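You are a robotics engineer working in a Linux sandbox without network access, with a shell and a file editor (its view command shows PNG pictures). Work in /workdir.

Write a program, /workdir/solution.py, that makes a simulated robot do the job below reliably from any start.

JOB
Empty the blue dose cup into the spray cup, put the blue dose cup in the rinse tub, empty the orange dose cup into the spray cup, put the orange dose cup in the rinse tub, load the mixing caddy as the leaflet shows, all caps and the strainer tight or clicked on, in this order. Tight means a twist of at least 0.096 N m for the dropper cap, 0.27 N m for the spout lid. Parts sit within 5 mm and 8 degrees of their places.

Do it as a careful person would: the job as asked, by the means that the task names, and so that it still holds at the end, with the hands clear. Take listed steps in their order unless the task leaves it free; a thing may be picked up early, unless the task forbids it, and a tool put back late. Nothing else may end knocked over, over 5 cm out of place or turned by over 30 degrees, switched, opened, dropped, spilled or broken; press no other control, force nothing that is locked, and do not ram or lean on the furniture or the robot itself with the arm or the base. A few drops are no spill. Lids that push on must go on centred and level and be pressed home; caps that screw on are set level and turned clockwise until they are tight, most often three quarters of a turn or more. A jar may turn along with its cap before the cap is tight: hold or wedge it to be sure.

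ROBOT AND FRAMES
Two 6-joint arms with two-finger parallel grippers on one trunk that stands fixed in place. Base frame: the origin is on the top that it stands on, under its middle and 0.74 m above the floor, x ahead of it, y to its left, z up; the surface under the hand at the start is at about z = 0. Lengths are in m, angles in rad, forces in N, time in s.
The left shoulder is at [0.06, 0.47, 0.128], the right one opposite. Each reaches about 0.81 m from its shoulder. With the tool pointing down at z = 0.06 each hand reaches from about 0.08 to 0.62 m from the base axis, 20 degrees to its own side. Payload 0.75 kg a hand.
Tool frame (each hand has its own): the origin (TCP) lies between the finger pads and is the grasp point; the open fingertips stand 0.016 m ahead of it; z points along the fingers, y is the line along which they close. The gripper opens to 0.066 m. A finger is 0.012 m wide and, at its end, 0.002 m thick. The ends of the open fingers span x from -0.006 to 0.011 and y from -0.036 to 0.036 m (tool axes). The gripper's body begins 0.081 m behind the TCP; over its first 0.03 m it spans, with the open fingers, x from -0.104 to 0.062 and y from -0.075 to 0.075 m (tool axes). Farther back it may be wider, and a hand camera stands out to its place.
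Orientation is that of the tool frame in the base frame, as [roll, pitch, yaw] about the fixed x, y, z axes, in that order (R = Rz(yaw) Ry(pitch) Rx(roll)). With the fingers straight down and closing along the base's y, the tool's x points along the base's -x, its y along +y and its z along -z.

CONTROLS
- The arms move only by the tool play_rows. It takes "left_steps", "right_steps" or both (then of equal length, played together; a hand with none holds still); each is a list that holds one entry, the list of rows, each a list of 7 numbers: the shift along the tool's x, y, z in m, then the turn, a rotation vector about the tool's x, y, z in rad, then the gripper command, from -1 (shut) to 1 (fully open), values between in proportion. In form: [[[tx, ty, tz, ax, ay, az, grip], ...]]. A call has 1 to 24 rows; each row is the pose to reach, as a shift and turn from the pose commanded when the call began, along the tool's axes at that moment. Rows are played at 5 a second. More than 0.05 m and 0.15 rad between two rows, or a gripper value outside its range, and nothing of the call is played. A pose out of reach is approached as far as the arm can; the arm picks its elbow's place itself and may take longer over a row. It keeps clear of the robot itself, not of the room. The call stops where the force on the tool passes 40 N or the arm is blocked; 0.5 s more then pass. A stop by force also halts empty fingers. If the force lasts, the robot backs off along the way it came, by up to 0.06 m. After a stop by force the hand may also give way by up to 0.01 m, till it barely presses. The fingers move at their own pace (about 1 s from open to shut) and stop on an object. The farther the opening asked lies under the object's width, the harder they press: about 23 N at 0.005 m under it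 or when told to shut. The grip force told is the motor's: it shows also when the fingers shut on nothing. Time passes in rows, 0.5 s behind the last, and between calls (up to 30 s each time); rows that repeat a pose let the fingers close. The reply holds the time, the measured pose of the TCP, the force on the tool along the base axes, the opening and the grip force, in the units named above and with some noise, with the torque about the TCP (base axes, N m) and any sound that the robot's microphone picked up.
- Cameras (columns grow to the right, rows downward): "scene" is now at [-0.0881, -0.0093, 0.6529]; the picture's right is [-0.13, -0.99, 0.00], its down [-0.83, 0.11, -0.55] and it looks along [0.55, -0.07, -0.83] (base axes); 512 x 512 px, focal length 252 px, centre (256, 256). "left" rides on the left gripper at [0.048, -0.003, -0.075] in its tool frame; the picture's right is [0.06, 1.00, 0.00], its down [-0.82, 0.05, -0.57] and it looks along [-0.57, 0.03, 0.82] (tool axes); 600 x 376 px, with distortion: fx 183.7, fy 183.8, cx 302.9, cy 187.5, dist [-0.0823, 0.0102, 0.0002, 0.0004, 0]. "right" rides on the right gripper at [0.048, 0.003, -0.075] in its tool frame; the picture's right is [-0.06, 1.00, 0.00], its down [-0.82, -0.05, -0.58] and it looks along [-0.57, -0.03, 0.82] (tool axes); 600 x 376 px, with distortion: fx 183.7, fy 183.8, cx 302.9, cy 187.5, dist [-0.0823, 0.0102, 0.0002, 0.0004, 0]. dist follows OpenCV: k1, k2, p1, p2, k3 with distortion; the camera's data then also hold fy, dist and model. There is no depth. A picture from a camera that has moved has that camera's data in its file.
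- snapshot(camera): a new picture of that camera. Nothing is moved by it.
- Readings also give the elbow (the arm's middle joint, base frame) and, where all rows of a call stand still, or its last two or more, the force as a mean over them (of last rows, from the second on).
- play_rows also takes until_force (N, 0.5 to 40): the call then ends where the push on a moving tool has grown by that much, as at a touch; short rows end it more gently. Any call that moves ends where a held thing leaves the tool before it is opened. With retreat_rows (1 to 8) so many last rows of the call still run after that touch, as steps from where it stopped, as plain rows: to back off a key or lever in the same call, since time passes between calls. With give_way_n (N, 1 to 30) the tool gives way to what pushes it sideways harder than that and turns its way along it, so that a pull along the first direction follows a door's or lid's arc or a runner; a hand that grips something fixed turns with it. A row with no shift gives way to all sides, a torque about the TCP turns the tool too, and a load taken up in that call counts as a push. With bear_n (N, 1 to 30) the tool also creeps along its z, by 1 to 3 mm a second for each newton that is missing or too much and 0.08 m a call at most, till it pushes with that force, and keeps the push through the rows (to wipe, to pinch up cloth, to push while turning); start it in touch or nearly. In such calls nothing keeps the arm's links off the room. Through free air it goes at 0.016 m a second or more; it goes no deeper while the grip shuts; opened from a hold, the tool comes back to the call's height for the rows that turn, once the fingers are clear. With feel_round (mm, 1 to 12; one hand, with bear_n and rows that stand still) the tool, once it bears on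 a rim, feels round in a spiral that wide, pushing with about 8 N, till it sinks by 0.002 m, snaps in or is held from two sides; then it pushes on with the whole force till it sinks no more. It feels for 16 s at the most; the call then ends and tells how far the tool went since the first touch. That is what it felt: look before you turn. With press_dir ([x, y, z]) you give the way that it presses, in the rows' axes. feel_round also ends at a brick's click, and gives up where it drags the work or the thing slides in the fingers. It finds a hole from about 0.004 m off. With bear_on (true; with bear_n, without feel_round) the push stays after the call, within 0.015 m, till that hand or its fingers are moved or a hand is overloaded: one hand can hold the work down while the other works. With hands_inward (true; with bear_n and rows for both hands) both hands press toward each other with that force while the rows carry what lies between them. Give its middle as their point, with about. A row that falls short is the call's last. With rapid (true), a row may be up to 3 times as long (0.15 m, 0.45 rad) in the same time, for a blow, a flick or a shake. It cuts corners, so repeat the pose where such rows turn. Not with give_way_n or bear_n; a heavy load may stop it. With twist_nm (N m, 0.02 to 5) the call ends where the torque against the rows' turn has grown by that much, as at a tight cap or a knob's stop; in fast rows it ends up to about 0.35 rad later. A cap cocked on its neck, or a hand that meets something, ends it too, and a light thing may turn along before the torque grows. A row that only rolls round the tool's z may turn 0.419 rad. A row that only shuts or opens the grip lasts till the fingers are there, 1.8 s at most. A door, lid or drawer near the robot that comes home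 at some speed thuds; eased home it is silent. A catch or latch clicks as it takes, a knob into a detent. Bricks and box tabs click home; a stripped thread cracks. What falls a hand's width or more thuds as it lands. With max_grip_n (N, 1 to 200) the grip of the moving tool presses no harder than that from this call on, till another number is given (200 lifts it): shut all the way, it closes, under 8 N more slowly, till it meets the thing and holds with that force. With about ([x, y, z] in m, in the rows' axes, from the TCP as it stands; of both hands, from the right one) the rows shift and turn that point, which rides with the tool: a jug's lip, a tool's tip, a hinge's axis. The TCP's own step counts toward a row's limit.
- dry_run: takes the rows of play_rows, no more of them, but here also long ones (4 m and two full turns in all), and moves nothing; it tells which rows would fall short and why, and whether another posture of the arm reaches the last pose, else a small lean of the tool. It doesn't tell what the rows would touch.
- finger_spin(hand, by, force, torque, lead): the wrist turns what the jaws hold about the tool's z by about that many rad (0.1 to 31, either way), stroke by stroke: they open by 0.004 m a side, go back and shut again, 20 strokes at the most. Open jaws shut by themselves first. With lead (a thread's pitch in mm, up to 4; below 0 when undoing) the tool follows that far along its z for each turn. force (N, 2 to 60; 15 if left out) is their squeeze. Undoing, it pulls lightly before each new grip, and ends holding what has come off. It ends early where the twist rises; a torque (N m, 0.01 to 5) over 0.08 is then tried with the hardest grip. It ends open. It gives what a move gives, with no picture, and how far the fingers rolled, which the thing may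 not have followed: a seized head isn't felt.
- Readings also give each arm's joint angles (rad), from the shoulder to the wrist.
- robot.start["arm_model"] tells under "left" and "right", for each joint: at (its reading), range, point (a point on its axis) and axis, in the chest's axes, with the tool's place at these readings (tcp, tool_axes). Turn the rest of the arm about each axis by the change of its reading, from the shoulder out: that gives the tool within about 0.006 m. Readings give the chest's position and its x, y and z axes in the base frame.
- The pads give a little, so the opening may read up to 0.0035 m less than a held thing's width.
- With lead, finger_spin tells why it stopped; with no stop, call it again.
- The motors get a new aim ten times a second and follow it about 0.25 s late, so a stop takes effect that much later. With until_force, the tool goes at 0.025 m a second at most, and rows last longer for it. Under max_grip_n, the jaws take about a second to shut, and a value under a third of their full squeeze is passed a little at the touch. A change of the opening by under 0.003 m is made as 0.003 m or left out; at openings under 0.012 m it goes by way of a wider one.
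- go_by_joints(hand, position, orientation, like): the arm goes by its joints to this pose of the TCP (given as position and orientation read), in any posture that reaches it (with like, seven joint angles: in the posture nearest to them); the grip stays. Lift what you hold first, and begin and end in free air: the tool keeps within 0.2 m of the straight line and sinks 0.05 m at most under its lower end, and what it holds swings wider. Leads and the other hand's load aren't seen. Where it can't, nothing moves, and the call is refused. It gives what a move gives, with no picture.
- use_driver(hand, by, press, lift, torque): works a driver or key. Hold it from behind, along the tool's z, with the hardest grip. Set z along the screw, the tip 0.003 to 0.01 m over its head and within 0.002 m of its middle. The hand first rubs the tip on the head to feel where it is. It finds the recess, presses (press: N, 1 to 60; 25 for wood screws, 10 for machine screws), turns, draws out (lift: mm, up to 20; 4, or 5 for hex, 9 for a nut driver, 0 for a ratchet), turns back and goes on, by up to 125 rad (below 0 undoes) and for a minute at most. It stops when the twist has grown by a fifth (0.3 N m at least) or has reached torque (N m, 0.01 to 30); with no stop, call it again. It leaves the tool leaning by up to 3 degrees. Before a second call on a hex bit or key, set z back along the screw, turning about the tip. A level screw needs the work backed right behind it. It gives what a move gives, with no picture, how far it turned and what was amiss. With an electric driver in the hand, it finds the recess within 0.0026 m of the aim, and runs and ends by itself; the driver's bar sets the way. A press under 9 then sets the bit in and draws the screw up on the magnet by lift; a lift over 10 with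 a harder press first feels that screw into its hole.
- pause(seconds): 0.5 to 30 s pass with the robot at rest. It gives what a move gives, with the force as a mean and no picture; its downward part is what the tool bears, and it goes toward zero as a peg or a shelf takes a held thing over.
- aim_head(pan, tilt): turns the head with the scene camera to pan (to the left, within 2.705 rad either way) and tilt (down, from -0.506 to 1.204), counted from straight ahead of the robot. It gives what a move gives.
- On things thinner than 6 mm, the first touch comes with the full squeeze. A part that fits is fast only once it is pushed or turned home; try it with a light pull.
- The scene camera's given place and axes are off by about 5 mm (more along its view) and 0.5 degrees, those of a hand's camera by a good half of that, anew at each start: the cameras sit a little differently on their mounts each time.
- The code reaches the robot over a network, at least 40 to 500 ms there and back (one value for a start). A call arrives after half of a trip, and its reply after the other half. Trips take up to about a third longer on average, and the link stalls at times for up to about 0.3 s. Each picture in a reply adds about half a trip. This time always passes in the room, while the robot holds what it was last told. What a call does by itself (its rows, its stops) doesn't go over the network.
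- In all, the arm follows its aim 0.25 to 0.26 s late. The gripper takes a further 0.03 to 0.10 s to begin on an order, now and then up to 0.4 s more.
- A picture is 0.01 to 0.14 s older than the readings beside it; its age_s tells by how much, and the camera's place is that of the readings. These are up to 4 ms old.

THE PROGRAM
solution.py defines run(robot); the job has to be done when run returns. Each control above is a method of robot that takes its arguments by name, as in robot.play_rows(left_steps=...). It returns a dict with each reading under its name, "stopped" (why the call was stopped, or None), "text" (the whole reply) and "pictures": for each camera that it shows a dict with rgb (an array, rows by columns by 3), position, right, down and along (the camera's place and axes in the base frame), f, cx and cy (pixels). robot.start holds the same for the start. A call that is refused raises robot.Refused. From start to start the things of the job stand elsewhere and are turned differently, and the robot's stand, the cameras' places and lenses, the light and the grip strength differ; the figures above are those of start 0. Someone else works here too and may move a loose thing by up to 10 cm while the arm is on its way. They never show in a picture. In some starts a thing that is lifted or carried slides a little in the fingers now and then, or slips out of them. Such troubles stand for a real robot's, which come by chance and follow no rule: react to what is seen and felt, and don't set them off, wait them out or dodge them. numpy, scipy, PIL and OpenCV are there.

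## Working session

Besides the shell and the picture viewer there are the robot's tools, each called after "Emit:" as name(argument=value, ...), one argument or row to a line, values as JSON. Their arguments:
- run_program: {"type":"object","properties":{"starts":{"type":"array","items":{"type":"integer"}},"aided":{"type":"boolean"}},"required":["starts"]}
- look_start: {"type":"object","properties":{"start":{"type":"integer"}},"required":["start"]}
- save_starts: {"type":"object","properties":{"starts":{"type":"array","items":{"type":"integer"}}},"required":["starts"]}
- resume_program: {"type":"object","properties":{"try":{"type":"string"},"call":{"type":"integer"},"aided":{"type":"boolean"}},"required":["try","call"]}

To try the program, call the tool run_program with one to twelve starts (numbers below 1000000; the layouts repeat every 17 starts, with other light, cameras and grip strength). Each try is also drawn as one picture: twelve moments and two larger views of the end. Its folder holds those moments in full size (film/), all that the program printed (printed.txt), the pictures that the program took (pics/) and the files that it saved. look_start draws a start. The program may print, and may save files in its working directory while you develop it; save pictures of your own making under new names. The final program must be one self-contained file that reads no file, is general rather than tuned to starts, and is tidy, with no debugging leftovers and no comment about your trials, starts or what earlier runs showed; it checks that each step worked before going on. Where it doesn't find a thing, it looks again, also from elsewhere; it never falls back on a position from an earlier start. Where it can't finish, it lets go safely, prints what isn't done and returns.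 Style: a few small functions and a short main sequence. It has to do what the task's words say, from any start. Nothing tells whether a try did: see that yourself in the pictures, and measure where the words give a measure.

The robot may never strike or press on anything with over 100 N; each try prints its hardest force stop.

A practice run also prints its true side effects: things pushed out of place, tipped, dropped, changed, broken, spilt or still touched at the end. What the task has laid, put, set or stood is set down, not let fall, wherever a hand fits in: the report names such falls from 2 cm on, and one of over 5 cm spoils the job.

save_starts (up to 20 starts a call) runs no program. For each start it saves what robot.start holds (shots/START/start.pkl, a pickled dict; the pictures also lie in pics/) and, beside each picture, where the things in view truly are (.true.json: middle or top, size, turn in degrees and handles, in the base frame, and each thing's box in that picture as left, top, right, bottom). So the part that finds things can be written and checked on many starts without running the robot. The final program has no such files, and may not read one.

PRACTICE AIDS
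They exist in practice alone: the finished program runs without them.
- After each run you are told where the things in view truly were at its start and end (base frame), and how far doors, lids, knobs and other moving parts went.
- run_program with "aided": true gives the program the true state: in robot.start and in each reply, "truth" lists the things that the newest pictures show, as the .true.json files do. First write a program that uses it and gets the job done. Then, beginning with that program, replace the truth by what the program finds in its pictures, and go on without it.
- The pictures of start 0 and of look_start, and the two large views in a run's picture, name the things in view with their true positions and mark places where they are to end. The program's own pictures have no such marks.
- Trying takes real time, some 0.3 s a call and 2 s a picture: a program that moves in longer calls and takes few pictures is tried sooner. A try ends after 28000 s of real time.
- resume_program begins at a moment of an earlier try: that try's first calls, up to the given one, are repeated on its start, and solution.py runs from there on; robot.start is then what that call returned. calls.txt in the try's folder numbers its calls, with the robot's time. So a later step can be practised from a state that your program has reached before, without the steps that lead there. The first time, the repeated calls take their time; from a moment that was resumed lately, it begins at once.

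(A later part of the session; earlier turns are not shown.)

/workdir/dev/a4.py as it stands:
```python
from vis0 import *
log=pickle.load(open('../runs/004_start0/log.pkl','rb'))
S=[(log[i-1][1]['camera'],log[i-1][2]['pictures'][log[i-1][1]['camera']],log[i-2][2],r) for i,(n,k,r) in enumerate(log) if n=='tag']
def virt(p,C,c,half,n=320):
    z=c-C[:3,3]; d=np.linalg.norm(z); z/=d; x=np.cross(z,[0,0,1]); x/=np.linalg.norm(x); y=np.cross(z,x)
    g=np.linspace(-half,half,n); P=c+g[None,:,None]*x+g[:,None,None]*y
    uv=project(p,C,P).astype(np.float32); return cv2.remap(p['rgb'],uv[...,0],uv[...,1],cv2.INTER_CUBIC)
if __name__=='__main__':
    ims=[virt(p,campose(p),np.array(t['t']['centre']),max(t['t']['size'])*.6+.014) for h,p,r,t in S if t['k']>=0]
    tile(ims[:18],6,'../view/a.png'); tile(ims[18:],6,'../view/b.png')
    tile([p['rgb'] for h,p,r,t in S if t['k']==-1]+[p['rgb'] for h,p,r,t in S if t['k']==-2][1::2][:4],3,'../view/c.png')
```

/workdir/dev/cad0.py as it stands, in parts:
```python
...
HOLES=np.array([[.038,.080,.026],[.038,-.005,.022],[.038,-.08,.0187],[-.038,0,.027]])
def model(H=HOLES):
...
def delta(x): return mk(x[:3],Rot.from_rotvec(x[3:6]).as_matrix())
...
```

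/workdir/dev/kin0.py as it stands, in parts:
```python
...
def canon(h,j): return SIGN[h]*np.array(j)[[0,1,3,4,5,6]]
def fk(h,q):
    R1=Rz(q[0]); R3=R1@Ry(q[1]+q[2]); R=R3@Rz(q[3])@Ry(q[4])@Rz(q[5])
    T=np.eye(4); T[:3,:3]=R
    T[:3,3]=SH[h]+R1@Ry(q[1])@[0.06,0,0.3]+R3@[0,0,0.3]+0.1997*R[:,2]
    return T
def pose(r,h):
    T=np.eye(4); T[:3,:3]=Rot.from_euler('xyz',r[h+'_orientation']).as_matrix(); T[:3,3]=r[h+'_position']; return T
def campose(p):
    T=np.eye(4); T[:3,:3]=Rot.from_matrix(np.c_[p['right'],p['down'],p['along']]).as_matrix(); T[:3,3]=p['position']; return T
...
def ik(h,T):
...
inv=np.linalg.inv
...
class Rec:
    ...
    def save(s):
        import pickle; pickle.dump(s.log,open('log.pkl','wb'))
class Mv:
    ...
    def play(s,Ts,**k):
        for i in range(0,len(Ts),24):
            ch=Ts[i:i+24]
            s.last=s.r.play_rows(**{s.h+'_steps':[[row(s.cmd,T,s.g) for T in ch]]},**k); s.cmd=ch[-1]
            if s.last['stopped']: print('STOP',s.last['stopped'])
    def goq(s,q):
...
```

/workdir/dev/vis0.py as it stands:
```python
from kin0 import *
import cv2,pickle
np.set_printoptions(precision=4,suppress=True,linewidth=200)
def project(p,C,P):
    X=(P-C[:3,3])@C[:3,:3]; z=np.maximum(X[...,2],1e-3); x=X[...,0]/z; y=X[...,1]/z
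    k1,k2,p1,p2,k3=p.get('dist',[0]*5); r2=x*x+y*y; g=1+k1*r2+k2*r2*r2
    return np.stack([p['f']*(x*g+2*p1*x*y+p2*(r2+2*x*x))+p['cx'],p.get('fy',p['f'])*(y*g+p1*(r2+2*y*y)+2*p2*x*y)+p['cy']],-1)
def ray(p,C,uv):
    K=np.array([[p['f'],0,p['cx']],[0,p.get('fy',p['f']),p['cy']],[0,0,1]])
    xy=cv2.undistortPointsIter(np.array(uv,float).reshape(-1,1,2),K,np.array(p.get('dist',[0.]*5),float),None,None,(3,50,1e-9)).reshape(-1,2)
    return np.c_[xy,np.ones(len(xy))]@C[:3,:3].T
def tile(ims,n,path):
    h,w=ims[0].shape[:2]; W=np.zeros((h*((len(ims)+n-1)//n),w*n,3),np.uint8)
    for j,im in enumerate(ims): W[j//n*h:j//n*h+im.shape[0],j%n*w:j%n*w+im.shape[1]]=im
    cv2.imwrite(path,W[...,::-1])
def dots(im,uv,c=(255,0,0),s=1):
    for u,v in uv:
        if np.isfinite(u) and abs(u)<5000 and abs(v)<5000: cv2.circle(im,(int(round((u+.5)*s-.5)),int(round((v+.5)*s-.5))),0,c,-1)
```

View /workdir/view/a.png

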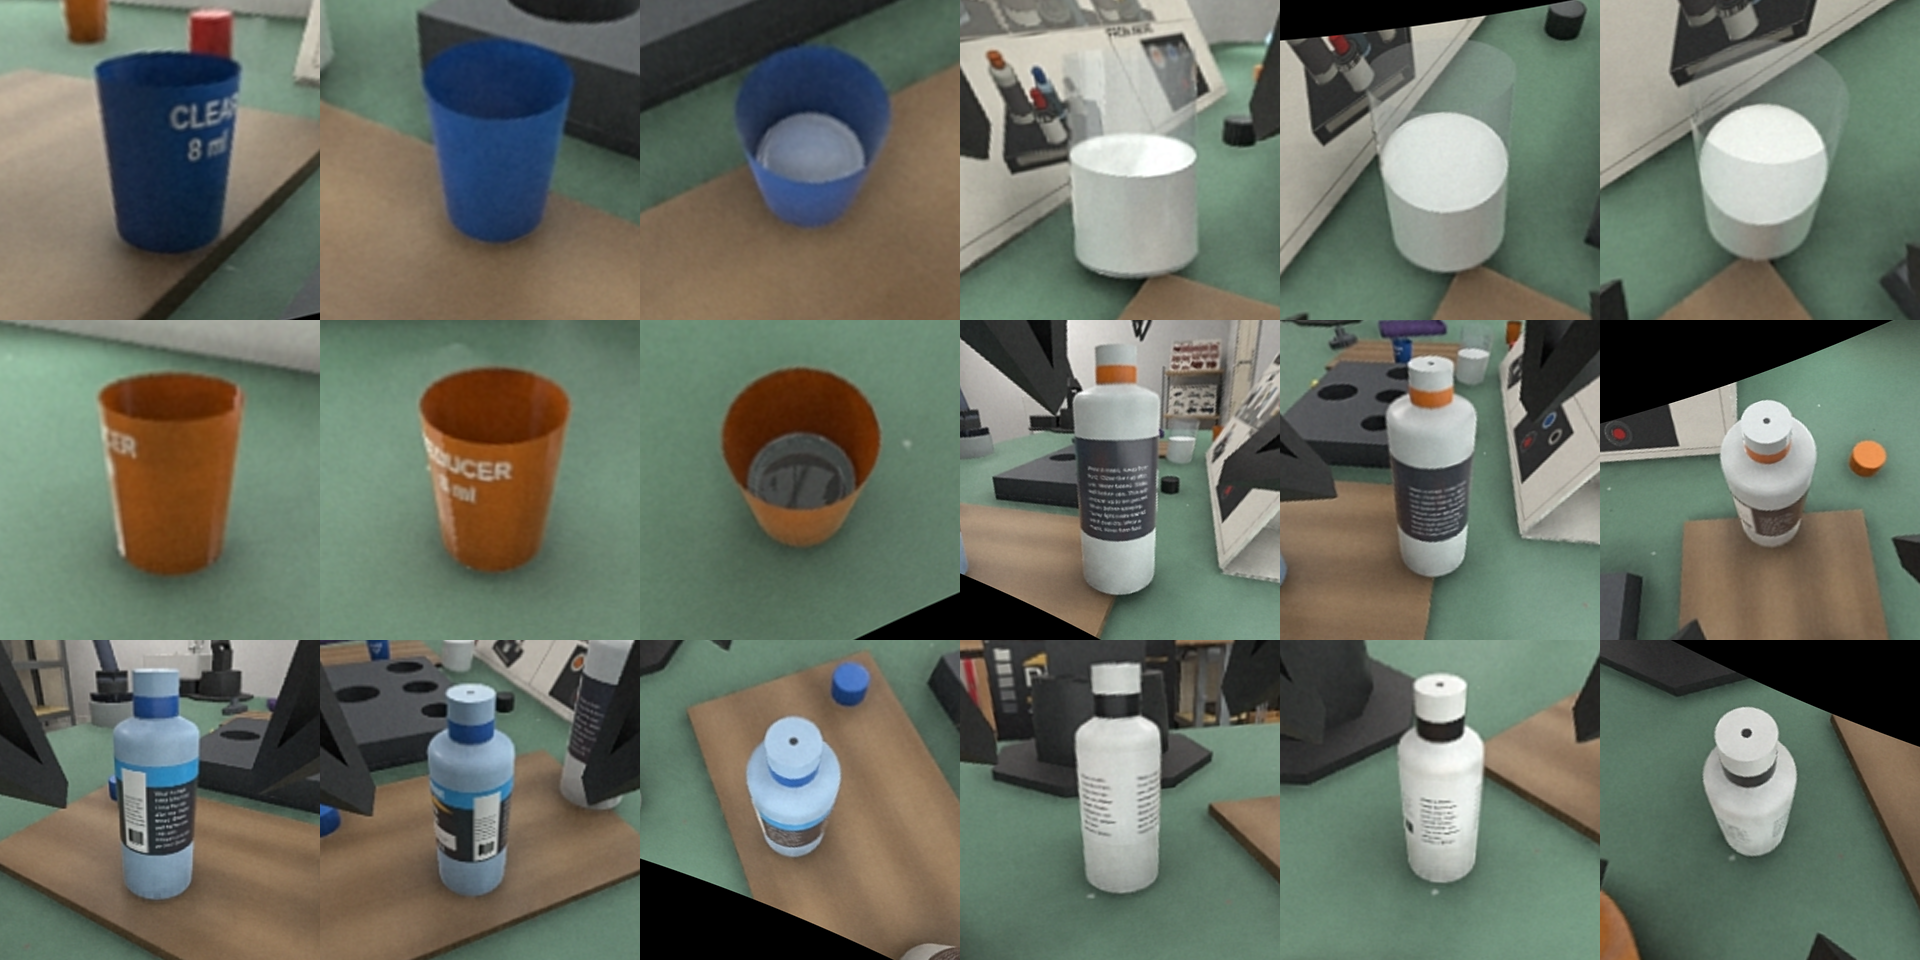

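View /workdir/view/b.png

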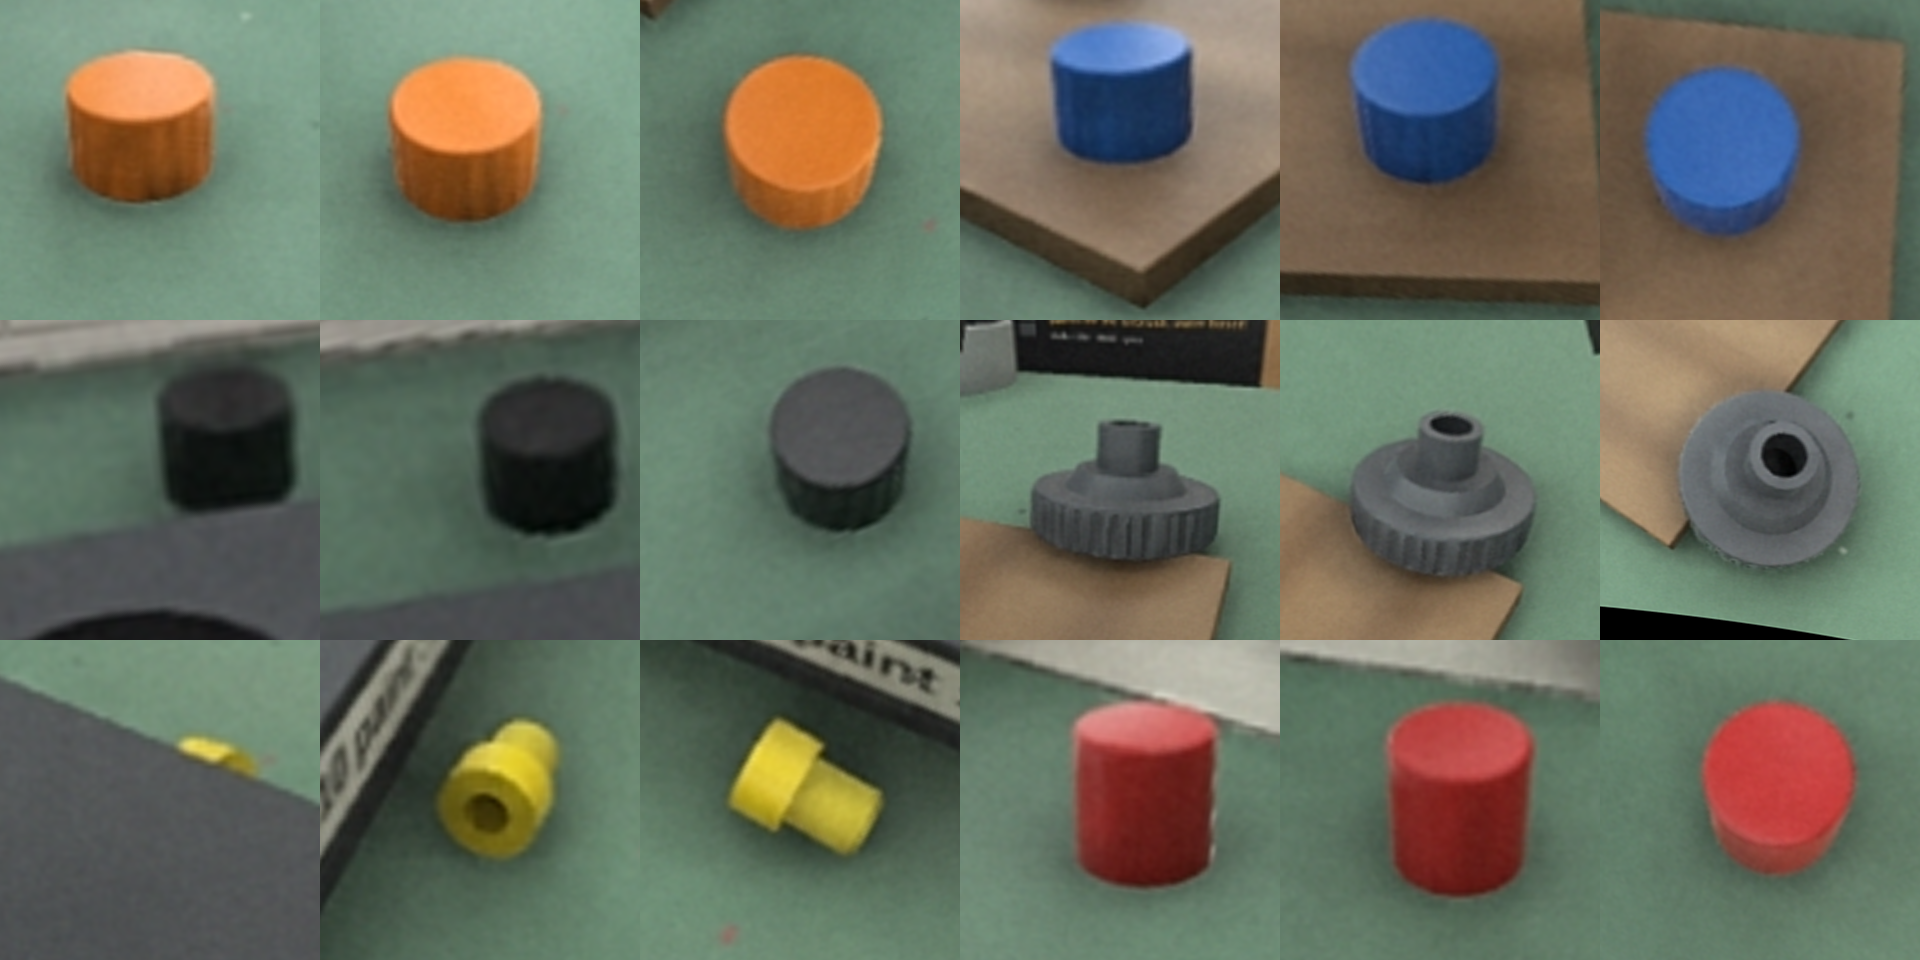

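View /workdir/view/c.png

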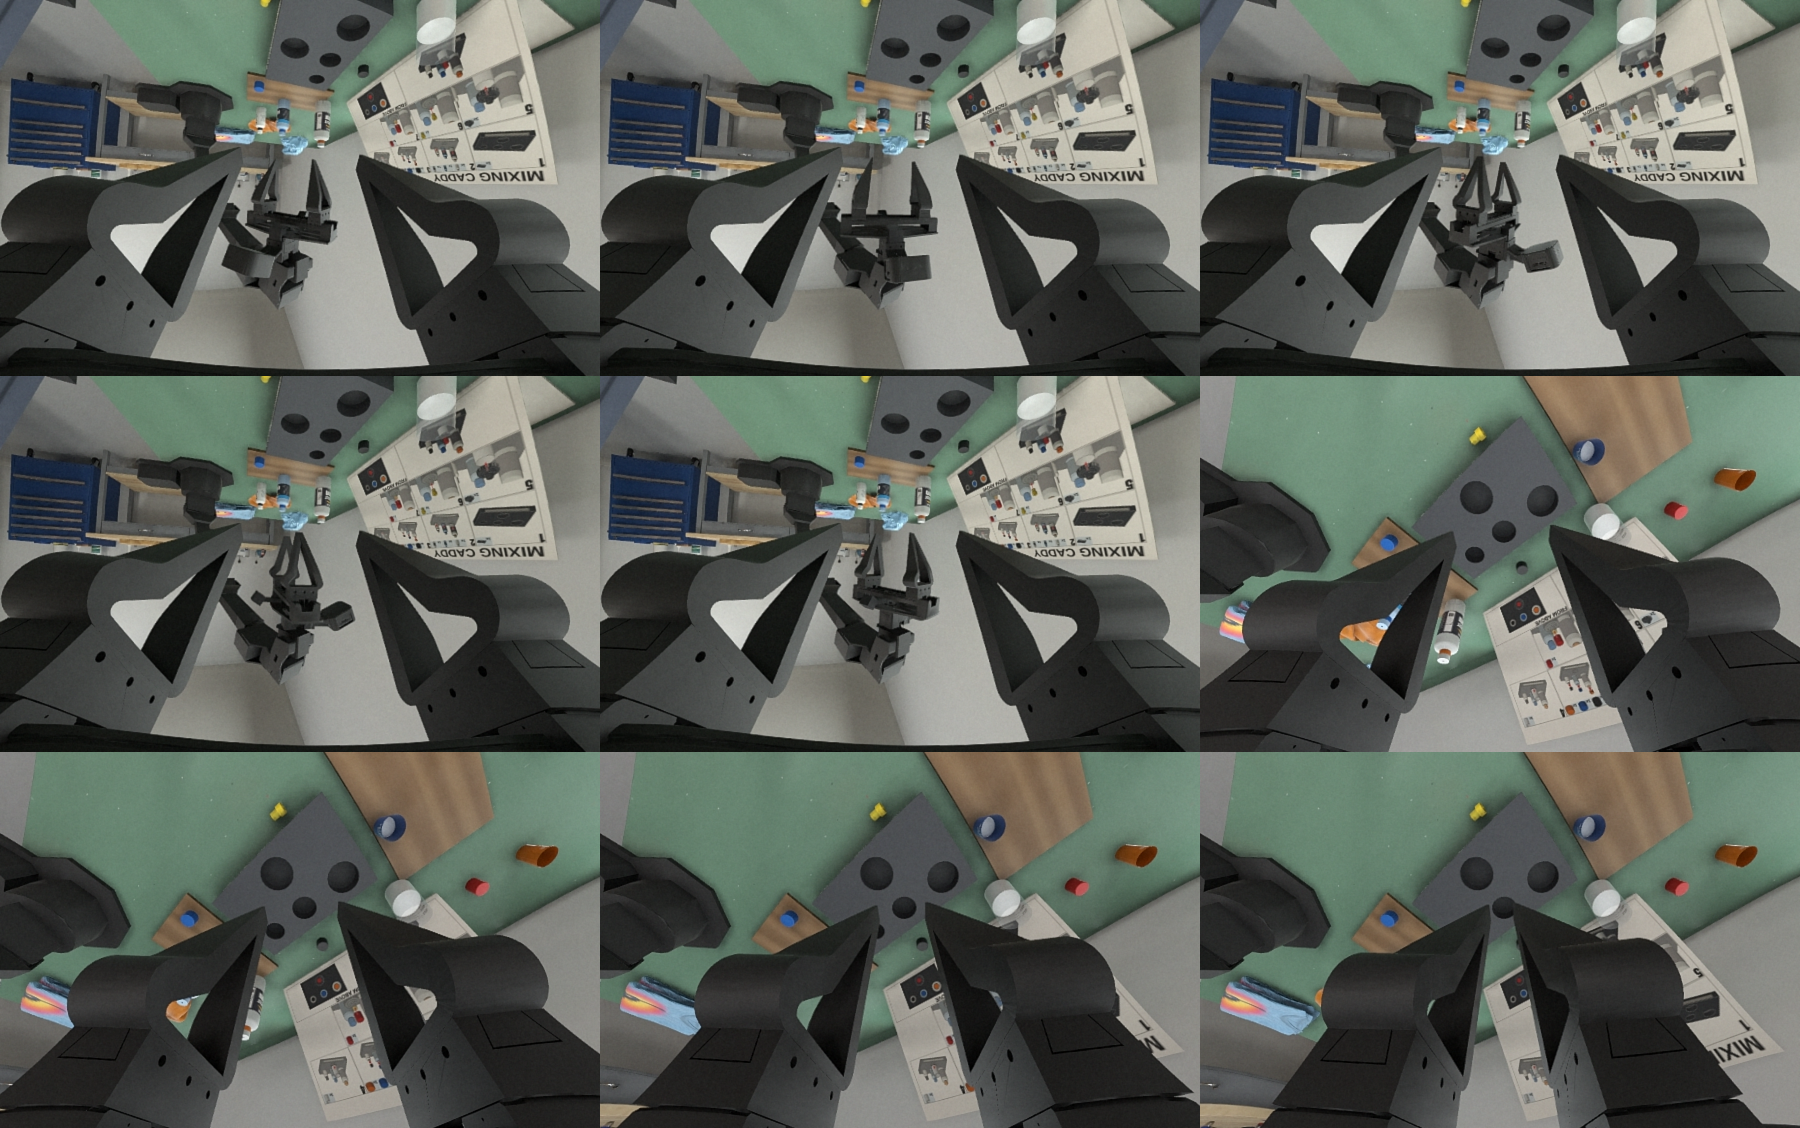

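```bash
cd /workdir/dev; cat > a5.py <<'EOF'
from cad0 import *
D=pickle.load(open('D.pkl','rb'))
W=np.array([.336,-.1,0])
def grav(h,q):
    a2=q[1]+A1; a3=q[1]+q[2]; z=(Rz(-q[0])@fk(h,q)[:3,:3])[:,2]
    ax4=np.array([np.sin(a3),0,np.cos(a3)]); ax5=Ry(a3)@Rz(q[3])@[0,1,0]; t=np.cross(z,[0,0,-1])
    return np.sin(a2),np.sin(a3),t[1],t@ax4,t@ax5
MM={h:mk([.0476,s*.0028,-.0748],Rot.from_euler('xyz',[-35.1,0,90+s*3.43],degrees=True).as_matrix()) for h,s in(('left',-1),('right',1))}
def getq(h,p,q): return min(ik(h,campose(p)@inv(MM[h])),key=lambda x:np.abs(x-q).sum())
def tr(*p): return mk(p,np.eye(3))
def rr(R): return mk([0,0,0],R)
def tool(h,q,x):
    g=grav(h,q); e=x[:36].reshape(6,6)
    q=q+np.array([0,x[42]*(g[0]*.55+g[1]*.35+g[2]*.1),x[43]*(g[1]*.75+.25*g[2]),x[44]*g[3],x[45]*g[4],0])
    return tr(*SH[h])@delta(e[0])@rr(Rz(q[0]))@delta(e[1])@rr(Ry(q[1]))@tr(.06,0,.3)@delta(e[2])@rr(Ry(q[2]))@tr(0,0,.2)@delta(e[3])@rr(Rz(q[3]))@tr(0,0,.1)@delta(e[4])@rr(Ry(q[4]))@tr(0,0,.1)@delta(e[5])@rr(Rz(q[5]))@tr(0,0,.0997)
def cam(h,q,x): return tool(h,q,x)@MM[h]@delta(x[36:42])
def intr(p,x): p=dict(p); p['f']*=1+x[46]; p['fy']*=1+x[46]; p['cx']+=x[47]*184; p['cy']+=x[48]*184; p['dist']=p['dist']+np.r_[x[49],0,0,0,0]; return p
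if __name__=='__main__':
  X={}
  for h in('left','right'):
    Dh=[d for d in D if d['h']==h]
    for d in Dh: d['q']=getq(h,d['p'],canon(h,d['r'][h+'_joint angles']))
    for mode in (0,1,2):
        sg=np.full((6,6),[.001]*3+[.003]*3); sg[0,:3]=.005; sg[0,3:]=.005
        for i,a in enumerate([5,4,4,5,4,5]): sg[i,a]=.03
        if mode==0: sg[1:,:3]=1e-5; sg[sg==.003]=1e-5
        sg=np.r_[sg.ravel(),[.003]*3,[.006]*3,[.01]*4,[.01 if mode==2 else 1e-6]*4,[.001]*12,[.0003]*2]
        def f(x):
            P,N,I=model(HOLES+x[50:62].reshape(4,3)); P=P+W+N*(I<4)[:,None]*x[62]
            return np.concatenate([((project(intr(d['p'],x),cam(h,d['q'],x),P[d['ok']])-d['m'][d['ok']])*d['n'][d['ok']]).sum(1) for d in Dh]+[x/sg])
        o=least_squares(f,np.zeros(len(sg)),loss='soft_l1',f_scale=.5,x_scale=sg,max_nfev=12)
        print(h,mode,'med',np.median(np.abs(o.fun[:-64])).round(3),'single',np.median(np.abs(np.concatenate([d['res'] for d in Dh]))).round(3)); print((o.x[:42].reshape(7,6)*1000).round(1)); print((o.x[42:]*1000).round(1))
        if mode==1: X[h]=o.x
  pickle.dump(X,open('X.pkl','wb'))
EOF
time python3 a5.py
```

```text
left 0 med 0.125 single 0.13
[[ 1.4 -0.8  2.4  6.6 -4.1  3.3]
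 [ 0.   0.   0.   0.  -4.9  0. ]
 [ 0.   0.   0.   0.   8.6  0. ]
 [-0.   0.  -0.  -0.   0.  -5.1]
 [-0.  -0.  -0.  -0.  -2.3 -0. ]
 [-0.  -0.  -0.  -0.   0.   8. ]
 [ 2.5  0.2 -4.  -1.7 -3.  -1.6]]
[ 3.8 -1.  -1.4 -0.7  0.  -0.  -0.  -0.  -0.1 -0.1  0.4 -0.   0.  -0.1 -0.1  0.3 -0.   0.  -0.1  0.1 -0.3  0. ]
left 1 med 0.123 single 0.13
[[ 1.7 -1.   1.4  8.1 -2.9  1.9]
 [ 0.1  0.2  0.   0.6 -4.6  0. ]
 [ 0.   0.2  0.4  0.   4.6  1.6]
 [-0.2  0.2 -0.2  0.5  0.3 -5.7]
 [-0.2 -0.2 -0.2 -0.1 -1.5 -0.1]
 [ 0.3 -0.2 -0.2 -0.2 -0.3  7.7]
 [ 2.4  0.4 -4.2 -1.7 -3.  -1.7]]
[ 2.5  2.  -2.9 -2.3  0.  -0.  -0.  -0.  -0.1 -0.1  0.4 -0.1  0.  -0.1 -0.1  0.3 -0.   0.  -0.1  0.1 -0.3  0. ]
left 2 med 0.116 single 0.13
[[ 1.6 -0.5  2.7  7.  -3.7  2.2]
 [-0.1  0.2  0.1  0.9 -0.2  0. ]
 [ 0.   0.2  0.3  0.1  4.1  1.2]
 [-0.1  0.2 -0.2  0.8  0.3 -6. ]
 [-0.1 -0.3 -0.2 -0.3 -2.3 -0.1]
 [ 0.2 -0.3 -0.1 -0.5 -0.2  7.8]
 [ 2.  -0.3 -3.5  2.1 -4.  -2. ]]
[ 0.2  1.5 -1.3 -0.9 -0.3 -2.8 -5.5  0.2 -0.  -0.   0.5 -0.   0.1 -0.1  0.   0.2 -0.  -0.  -0.   0.1 -0.2  0. ]
right 0 med 0.156 single 0.149
[[ -8.8   1.   -1.1   2.2   4.   -5.6]
 [ -0.    0.   -0.    0.   -3.3  -0. ]
 [  0.    0.    0.    0.    0.1  -0. ]
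 [  0.    0.   -0.   -0.   -0.    8.9]
 [  0.    0.   -0.   -0.  -37.3   0. ]
 [  0.    0.   -0.   -0.   -0.   40. ]
 [  0.6  -1.2  -2.1  -6.2   4.1   3.4]]
[-0.5 -5.7 -0.8  0.7  0.  -0.  -0.  -0.  -0.  -0.2  0.5 -0.  -0.1 -0.   0.  -0.   0.1  0.  -0.1  0.2 -0.2  0. ]
right 1 med 0.15 single 0.149
[[ -8.5   1.2  -1.2  -2.    7.8  -2.8]
 [ -0.8   0.1  -0.    0.4  -0.1  -0. ]
 [  0.1   0.1   0.5   0.3   1.3  -2. ]
 [  0.5   0.1   0.1   2.2  -0.7   5.5]
 [ -0.5  -0.1   0.1  -1.6 -38.3   0.1]
 [  1.4  -0.1  -0.1  -2.8  -0.6  40.2]
 [  0.5  -0.3  -3.3  -5.9   4.3   3.6]]
[ -5.3 -11.7  -5.6  -1.7   0.   -0.   -0.   -0.    0.   -0.1   0.5   0.   -0.1   0.    0.1  -0.1   0.1   0.   -0.1   0.2  -0.1   0. ]
right 2 med 0.139 single 0.149
[[ -8.5   1.3  -0.6  -2.4   8.6  -2.3]
 [ -0.8  -0.   -0.    1.3  -1.8  -0. ]
 [  0.1  -0.    0.7   0.7   1.5  -2.2]
 [  0.4  -0.    0.1   2.4  -0.5   5.1]
 [ -0.5   0.1   0.1  -1.2 -39.1   0.1]
 [  1.3   0.1  -0.1  -1.7  -0.6  40.1]
 [  0.   -1.   -2.7  -3.8   3.3   3.4]]
[ -4.4 -10.4  -3.3  -0.4   0.9  -3.3  -3.2   0.1   0.   -0.1   0.5   0.   -0.    0.    0.1  -0.1   0.1   0.   -0.1   0.2  -0.1   0. ]
real	0m54.326s
user	1m5.860s
sys	0m0.324s
```

```bash
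cd /workdir/dev; cat > a6.py <<'EOF'
from a5 import *
from a4 import S
X=pickle.load(open('X.pkl','rb'))
G=[s for s in S if s[3]['k']==-1]
ims=[]
for h,p,r,t in G:
    C=cam(h,getq(h,p,canon(h,r[h+'_joint angles'])),X[h]); T=tool('right',canon('right',r['right_joint angles']),X['right'])
    c=(inv(T)@C)[:3,3]; print(c)
    ax=0 if abs(c[1])>abs(c[0]) else 1
    g=np.arange(-150,150,.5)/1000; z=np.arange(-250,50,.5)/1000
    P=np.zeros((600,600,3)); P[...,ax]=g[None]; P[...,2]=z[:,None]
    uv=project(p,C,P@T[:3,:3].T+T[:3,3]).astype(np.float32); im=cv2.remap(p['rgb'],uv[...,0],uv[...,1],cv2.INTER_CUBIC)
    im=(255*(im/255)**.6).astype(np.uint8)
    for k in range(0,600,40): im[::4,k+20]=(255,0,0); im[k+20,::4]=(255,0,0)
    im[:,300]=(255,255,0); im[500]=(255,255,0); ims.append(im)
tile([ims[1],ims[3],ims[2]],3,'../view/a.png')
F=[s for s in S if s[3]['k']==-2 and s[0]=='right']
ims=[]
for h,p,r,t in (F[0],F[3]):
    print(r['right_width'])
    im=cv2.resize((255*(p['rgb'][136:,280:]/255)**.55).astype(np.uint8),None,fx=3,fy=3,interpolation=cv2.INTER_CUBIC)
    for k in range(0,960,60): im[::6,k]=(255,0,0)
    for k in range(12,720,60): im[k,::6]=(255,0,0)
    ims.append(im)
tile(ims,2,'../view/b.png')
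EOF
python3 a6.py
```

```text
[-0.2489 -0.1474 -0.0195]
[-0.2787  0.0734 -0.0189]
[-0.148   0.2475 -0.0183]
[ 0.0815  0.2764 -0.019 ]
[ 0.2243  0.1808 -0.0204]
0.053
0.013
```

View /workdir/view/a.png

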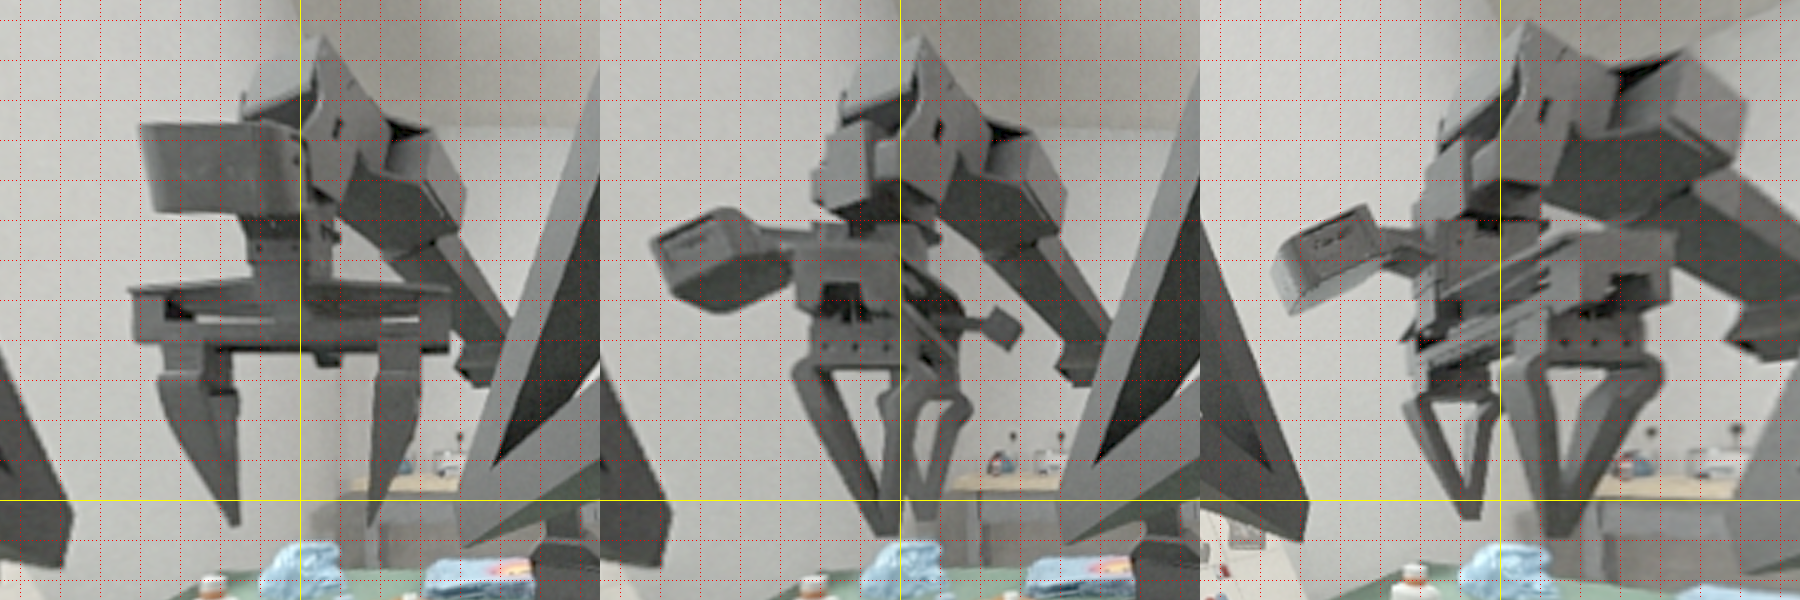

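View /workdir/view/b.png

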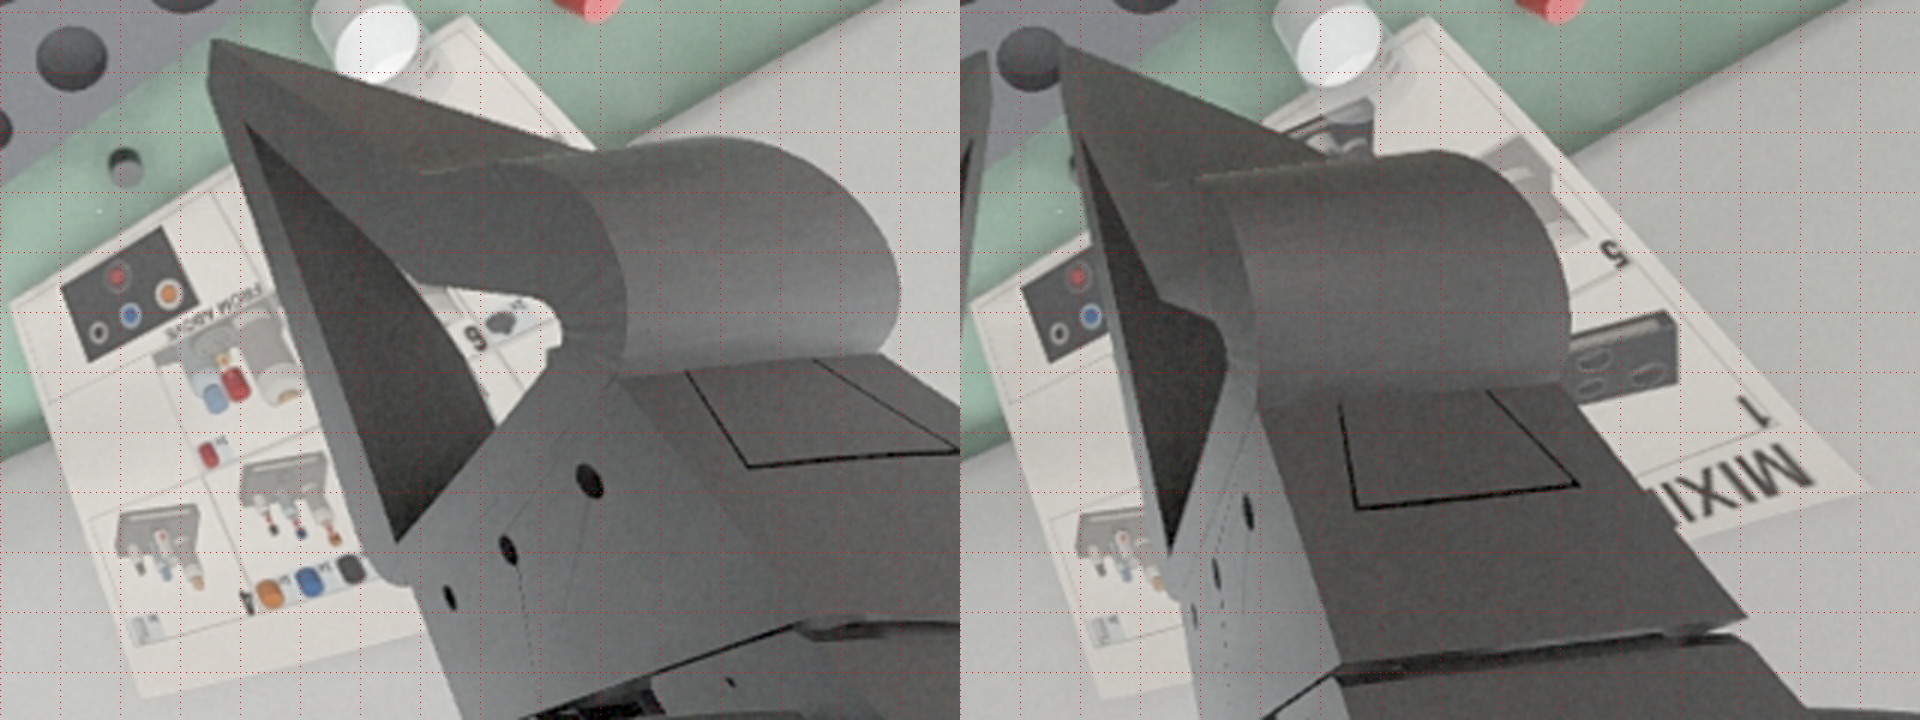

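```bash
cd /workdir/dev; cat > a7.py <<'EOF'
from a5 import *
from a4 import S
for h in('left','right'):
    Ms=np.array([inv(pose(r,h))@campose(p) for hh,p,r,t in S if hh==h])
    print(h,Ms[:,:3,3].mean(0)*1000,Ms[:,:3,3].std(0)*1000,Rot.from_matrix(Ms[:,:3,:3]).as_euler('xyz',degrees=True).mean(0),Rot.from_matrix(Ms[:,:3,:3]).as_euler('xyz',degrees=True).std(0))
def jac(h,q):
    T=fk(h,q); J=[]
    for i in range(6):
        d=np.zeros(6); d[i]=1e-6; T2=fk(h,q+d); J.append(np.r_[T2[:3,3]-T[:3,3],Rot.from_matrix(T2[:3,:3]@T[:3,:3].T).as_rotvec()]/1e-6)
    return np.array(J).T
for run in('003','004'):
  log=pickle.load(open(f'../runs/{run}_start0/log.pkl','rb'))
  cmd={};rows={'left':[],'right':[]};prev={}
  for i,(n,k,r) in enumerate(log):
    if n=='go_by_joints': h=k['hand']; cmd[h]=mk(k['position'],Rot.from_euler('xyz',k['orientation']).as_matrix()); prev[h]=canon(h,r[h+'_joint angles'])
    if n=='play_rows':
        h='left' if 'left_steps' in k else 'right'; cmd[h]=cmd[h]@delta(np.array(k[h+'_steps'][0][-1][:6])); r0=r
        if not(i+1<len(log) and log[i+1][0]=='play_rows' and h+'_steps' in log[i+1][1] and len(k[h+'_steps'][0])==24 and np.abs(np.diff(k[h+'_steps'][0][-2:],axis=0)).max()>1e-9):
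            q=canon(h,r[h+'_joint angles']); mv=q-prev[h]; prev[h]=q
    if n=='pause':
        q=canon(h,r[h+'_joint angles']); qc=min(ik(h,cmd[h]),key=lambda x:np.abs(x-q).sum())
        tau=jac(h,q).T@np.r_[r[h+'_mean force'],r[h+'_ft_torque']]
        rows[h].append((qc-q,mv,np.array(grav(h,q)),tau,q-canon(h,r0[h+'_joint angles']),q))
  for h in rows:
    o,mv,g,tau,cr,q=[np.array(a) for a in zip(*rows[h])]; print(run,h,len(o),'creep',(1000*(cr*np.sign(mv)).mean(0)).round(1),(1000*cr.std(0)).round(1))
    for j in range(6):
        G={0:[],1:[g[:,0],g[:,1],g[:,2]],2:[g[:,1],g[:,2]],3:[g[:,3]],4:[g[:,4]],5:[]}[j]; s=np.sign(mv[:,j]); ok=np.abs(mv[:,j])>.06
        A=np.array([np.ones(len(s)),s]+G+[x*s for x in G[:2 if j==1 else 1]]).T; c=np.linalg.lstsq(A[ok],o[ok,j],rcond=None)[0]
        A2=np.array([np.ones(len(s)),tau[:,j]]+G).T; c2=np.linalg.lstsq(A2,o[:,j],rcond=None)[0]
        print('  j',j,(c*1000).round(1),'res',(1000*(A@c-o[:,j])[ok].std()).round(1),'| tau',(c2*1000).round(1),'res',(1000*(A2@c2-o[:,j]).std()).round(1),'|tau|',np.abs(tau[:,j]).mean().round(2))
EOF
python3 a7.py
python3 - <<'EOF'
import sys; sys.path.insert(0,'/workdir/dev')
import os; os.chdir('/workdir/dev')
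from a5 import *
from a4 import S
X=pickle.load(open('X.pkl','rb'))
p=[s for s in S if s[3]['k']==-2 and s[0]=='right'][0][1]
C=MM['right']@delta(X['right'][36:42])
for n,a,b in [('A',(213,40),(104,47)),('B',(207,80),(101,88)),('C',(247,123),(121,133)),('D',(398,541),(210,553)),('E',(622,378),(300,404)),('F',(882,354),(602,384)),('G',(900,290),(609,320)),('H',(740,138),(490,150)),('far',(410,586),(222,597)),('n',(430,173),(190,184))]:
    d=ray(p,C,[[(u+.5)/3-.5+280+.5,(v+.5)/3-.5+136+.5] for u,v in(a,b)]); o=[C[:3,3]-[0,w/2,0] for w in(.0528,.0132)]
    t=np.linalg.lstsq(np.c_[d[0],-d[1]],o[1]-o[0],rcond=None)[0]; print(n,(1000*(o[0]+t[0]*d[0])).round(1),(1000*(o[0]-o[0][1]/d[0][1]*d[0])).round(1))
EOF
```

```text
left [ 47.8584  -3.2768 -75.0272] [0.6017 0.6834 0.4358] [-35.1272  -0.0056  86.5333] [0.0663 0.0514 0.0313]
right [ 47.7353   2.8054 -74.8801] [0.3873 0.2168 0.2103] [-35.0989  -0.0023  93.4092] [0.0494 0.0734 0.0416]
003 left 30 creep [0.4 0.4 1.  0.4 0.3 0.1] [0.9 0.9 1.4 1.1 1.  0.7]
  j 0 [1.  2.4] res 2.0 | tau [ 0.4 -1.5] res 2.8 |tau| 0.6
  j 1 [-27.5  12.6 -13.    9.7  -0.9  11.3   1. ] res 2.9 | tau [  67.6    2.7   39.2 -120.5   21.7] res 15.4 |tau| 0.94
  j 2 [ 44.1   7.3 -46.8  -8.2  -0. ] res 5.1 | tau [ 71.1  -2.1 -75.6  -4.1] res 4.3 |tau| 3.15
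  j 3 [-1.8  3.2 -5.1 -1.9] res 4.5 | tau [ -0.4   4.9 -15.6] res 4.8 |tau| 0.14
  j 4 [-0.8 -1.2  5.9 11.4] res 3.9 | tau [-1.   0.7  0. ] res 4.2 |tau| 2.31
  j 5 [1.3 5.1] res 4.3 | tau [  1.  -81.7] res 5.5 |tau| 0.04
003 right 30 creep [0.2 0.5 1.1 0.1 0.4 0. ] [0.5 1.  1.5 0.4 0.9 0. ]
  j 0 [-1.   2.2] res 2.0 | tau [-1.4 -3. ] res 3.1 |tau| 0.21
  j 1 [ 18.1  48.7 -22.4 -32.4  -1.8  11.  -33.9] res 3.3 | tau [-36.3  12.5 -13.7  13.9 -15.1] res 14.6 |tau| 0.72
  j 2 [ 12.3  64.9 -17.1 -12.6 -56.8] res 6.4 | tau [ 13.6  -2.5 -17.8  -3.7] res 6.1 |tau| 2.87
  j 3 [ 0.4  3.2 -7.5 -0.1] res 2.1 | tau [  0.4   1.1 -16.7] res 2.9 |tau| 0.11
  j 4 [ -0.9   4.4 -14.  -20.6] res 4.5 | tau [-0.2  1.  -8.9] res 5.3 |tau| 1.97
  j 5 [-0.5  4.3] res 2.8 | tau [   0.2 -105.1] res 4.4 |tau| 0.02
004 left 18 creep [0.5 0.3 0.7 0.  0.2 0. ] [0.8 0.7 1.1 0.  0.5 0. ]
  j 0 [-1.8  1.8] res 2.5 | tau [-3.2 -1.3] res 2.2 |tau| 0.68
  j 1 [-1.  -1.   2.4 -3.6  1.3  2.4 -3.6] res 4.5 | tau [ 14.3   1.1  -0.9 -20.5  -0.2] res 4.6 |tau| 1.34
  j 2 [  8.8 -42.6 -12.    2.7  57.2] res 4.8 | tau [-21.1  -4.1  22.1  -0.1] res 4.5 |tau| 2.31
  j 3 [ 3.7  7.7 -1.7  3.4] res 3.5 | tau [  1.7   6.9 -20.8] res 4.4 |tau| 0.25
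  j 4 [-0.9  0.9 -4.   4. ] res 5.0 | tau [-4.   1.9 -4.4] res 4.2 |tau| 1.37
  j 5 [-3.   5.1] res 5.3 | tau [-1.4 42.8] res 6.9 |tau| 0.04
004 right 23 creep [0.2 0.4 0.9 0.  0.  0.1] [0.5 0.8 1.2 0.  0.6 0.4]
  j 0 [0.2 2. ] res 2.7 | tau [ 0.  -1.8] res 2.8 |tau| 0.32
  j 1 [ 9.5  9.5 -5.8 -9.9 -7.9 -5.8 -9.9] res 3.3 | tau [ 12.6  -2.6  -1.6 -22.1 -10.8] res 4.8 |tau| 0.86
  j 2 [-1155.6  1177.2  1215.8     2.5 -1239.2] res 3.4 | tau [ 16.5  -1.  -19.5  -0.7] res 4.1 |tau| 1.53
  j 3 [  0.5  -1.  -18.   -1.4] res 1.4 | tau [  0.9   0.9 -15.6] res 1.4 |tau| 0.26
  j 4 [ 1.   4.5 -3.1 -1.4] res 4.4 | tau [-1.5 -1.1 -2.1] res 4.8 |tau| 0.83
  j 5 [-0.1  5.7] res 3.8 | tau [ -0.5 -93.1] res 5.7 |tau| 0.03
A [ 7.6  1.3 15.2] [ 9.9  0.  10.1]
B [ 0.3  0.5 13.6] [ 1.3  0.  11.8]
C [ 2.4  2.6 -5. ] [  7.3  -0.  -12.4]
D [-16.2   7.7 -57.3] [  0.3   0.  -62.3]
E [ 19.7   8.3 -61.1] [ 27.7   0.  -65.4]
F [ 19.   27.3 -60.8] [ 35.7   0.  -69.8]
G [ 23.5  26.3 -59.4] [ 37.5   0.  -68.9]
H [ 27.4  24.3 -48.4] [ 38.9   0.  -63.3]
far [-19.7   8.7 -60.6] [ -0.7   0.  -65.2]
n [ 21.5   5.1 -43. ] [ 26.7   0.  -49.3]
```

```bash
cd /workdir; cat > solution.py <<'EOF'
import sys,time; sys.path.insert(0,'/workdir/dev')
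from kin0 import *
np.set_printoptions(precision=1,suppress=True,linewidth=200)
def run(robot):
    t0=time.time()
    R=Rec(robot); h='right'; m=Mv(R,h)
    q0=np.array([.7,.2,1.3,0,np.pi-1.5,0.3]); m.goq(q0); T0=fk(h,q0)
    def show(tag,r,qc):
        T=pose(r,h); q=min(ik(h,T),key=lambda x:np.abs(x-q0).sum())
        R.log.append(('tag',{},dict(tag=tag,q=q,qc=qc)))
        print(tag,r['clock'],'cmd',1000*(qc-q0),'q',1000*(q-q0),'j',1000*(canon(h,r[h+'_joint angles'])-q0),'p',1000*(T-T0)[:3,3],'F',np.array(r[h+'_contact_force']))
    show('arr',m.last,q0)
    for i in range(6):
        show('rest',R.pause(seconds=.5 if i<5 else 10),q0)
        p=R.snapshot(camera=h)['pictures'][h]; print('   cam',1000*(inv(T0)@campose(p))[:3,3])
    for j,st in enumerate([2,6,4,3,3,3]):
        q=q0.copy()
        for s in [1]*5+[-1]*10+[1]*5:
            q[j]+=s*st/1000*(1 if j!=1 else 1.5); m.play([fk(h,q)]*3); show(f'j{j}',m.last,q)
    R.save(); print('real',time.time()-t0, t0%1000)
EOF
```

```text
(no output)
```

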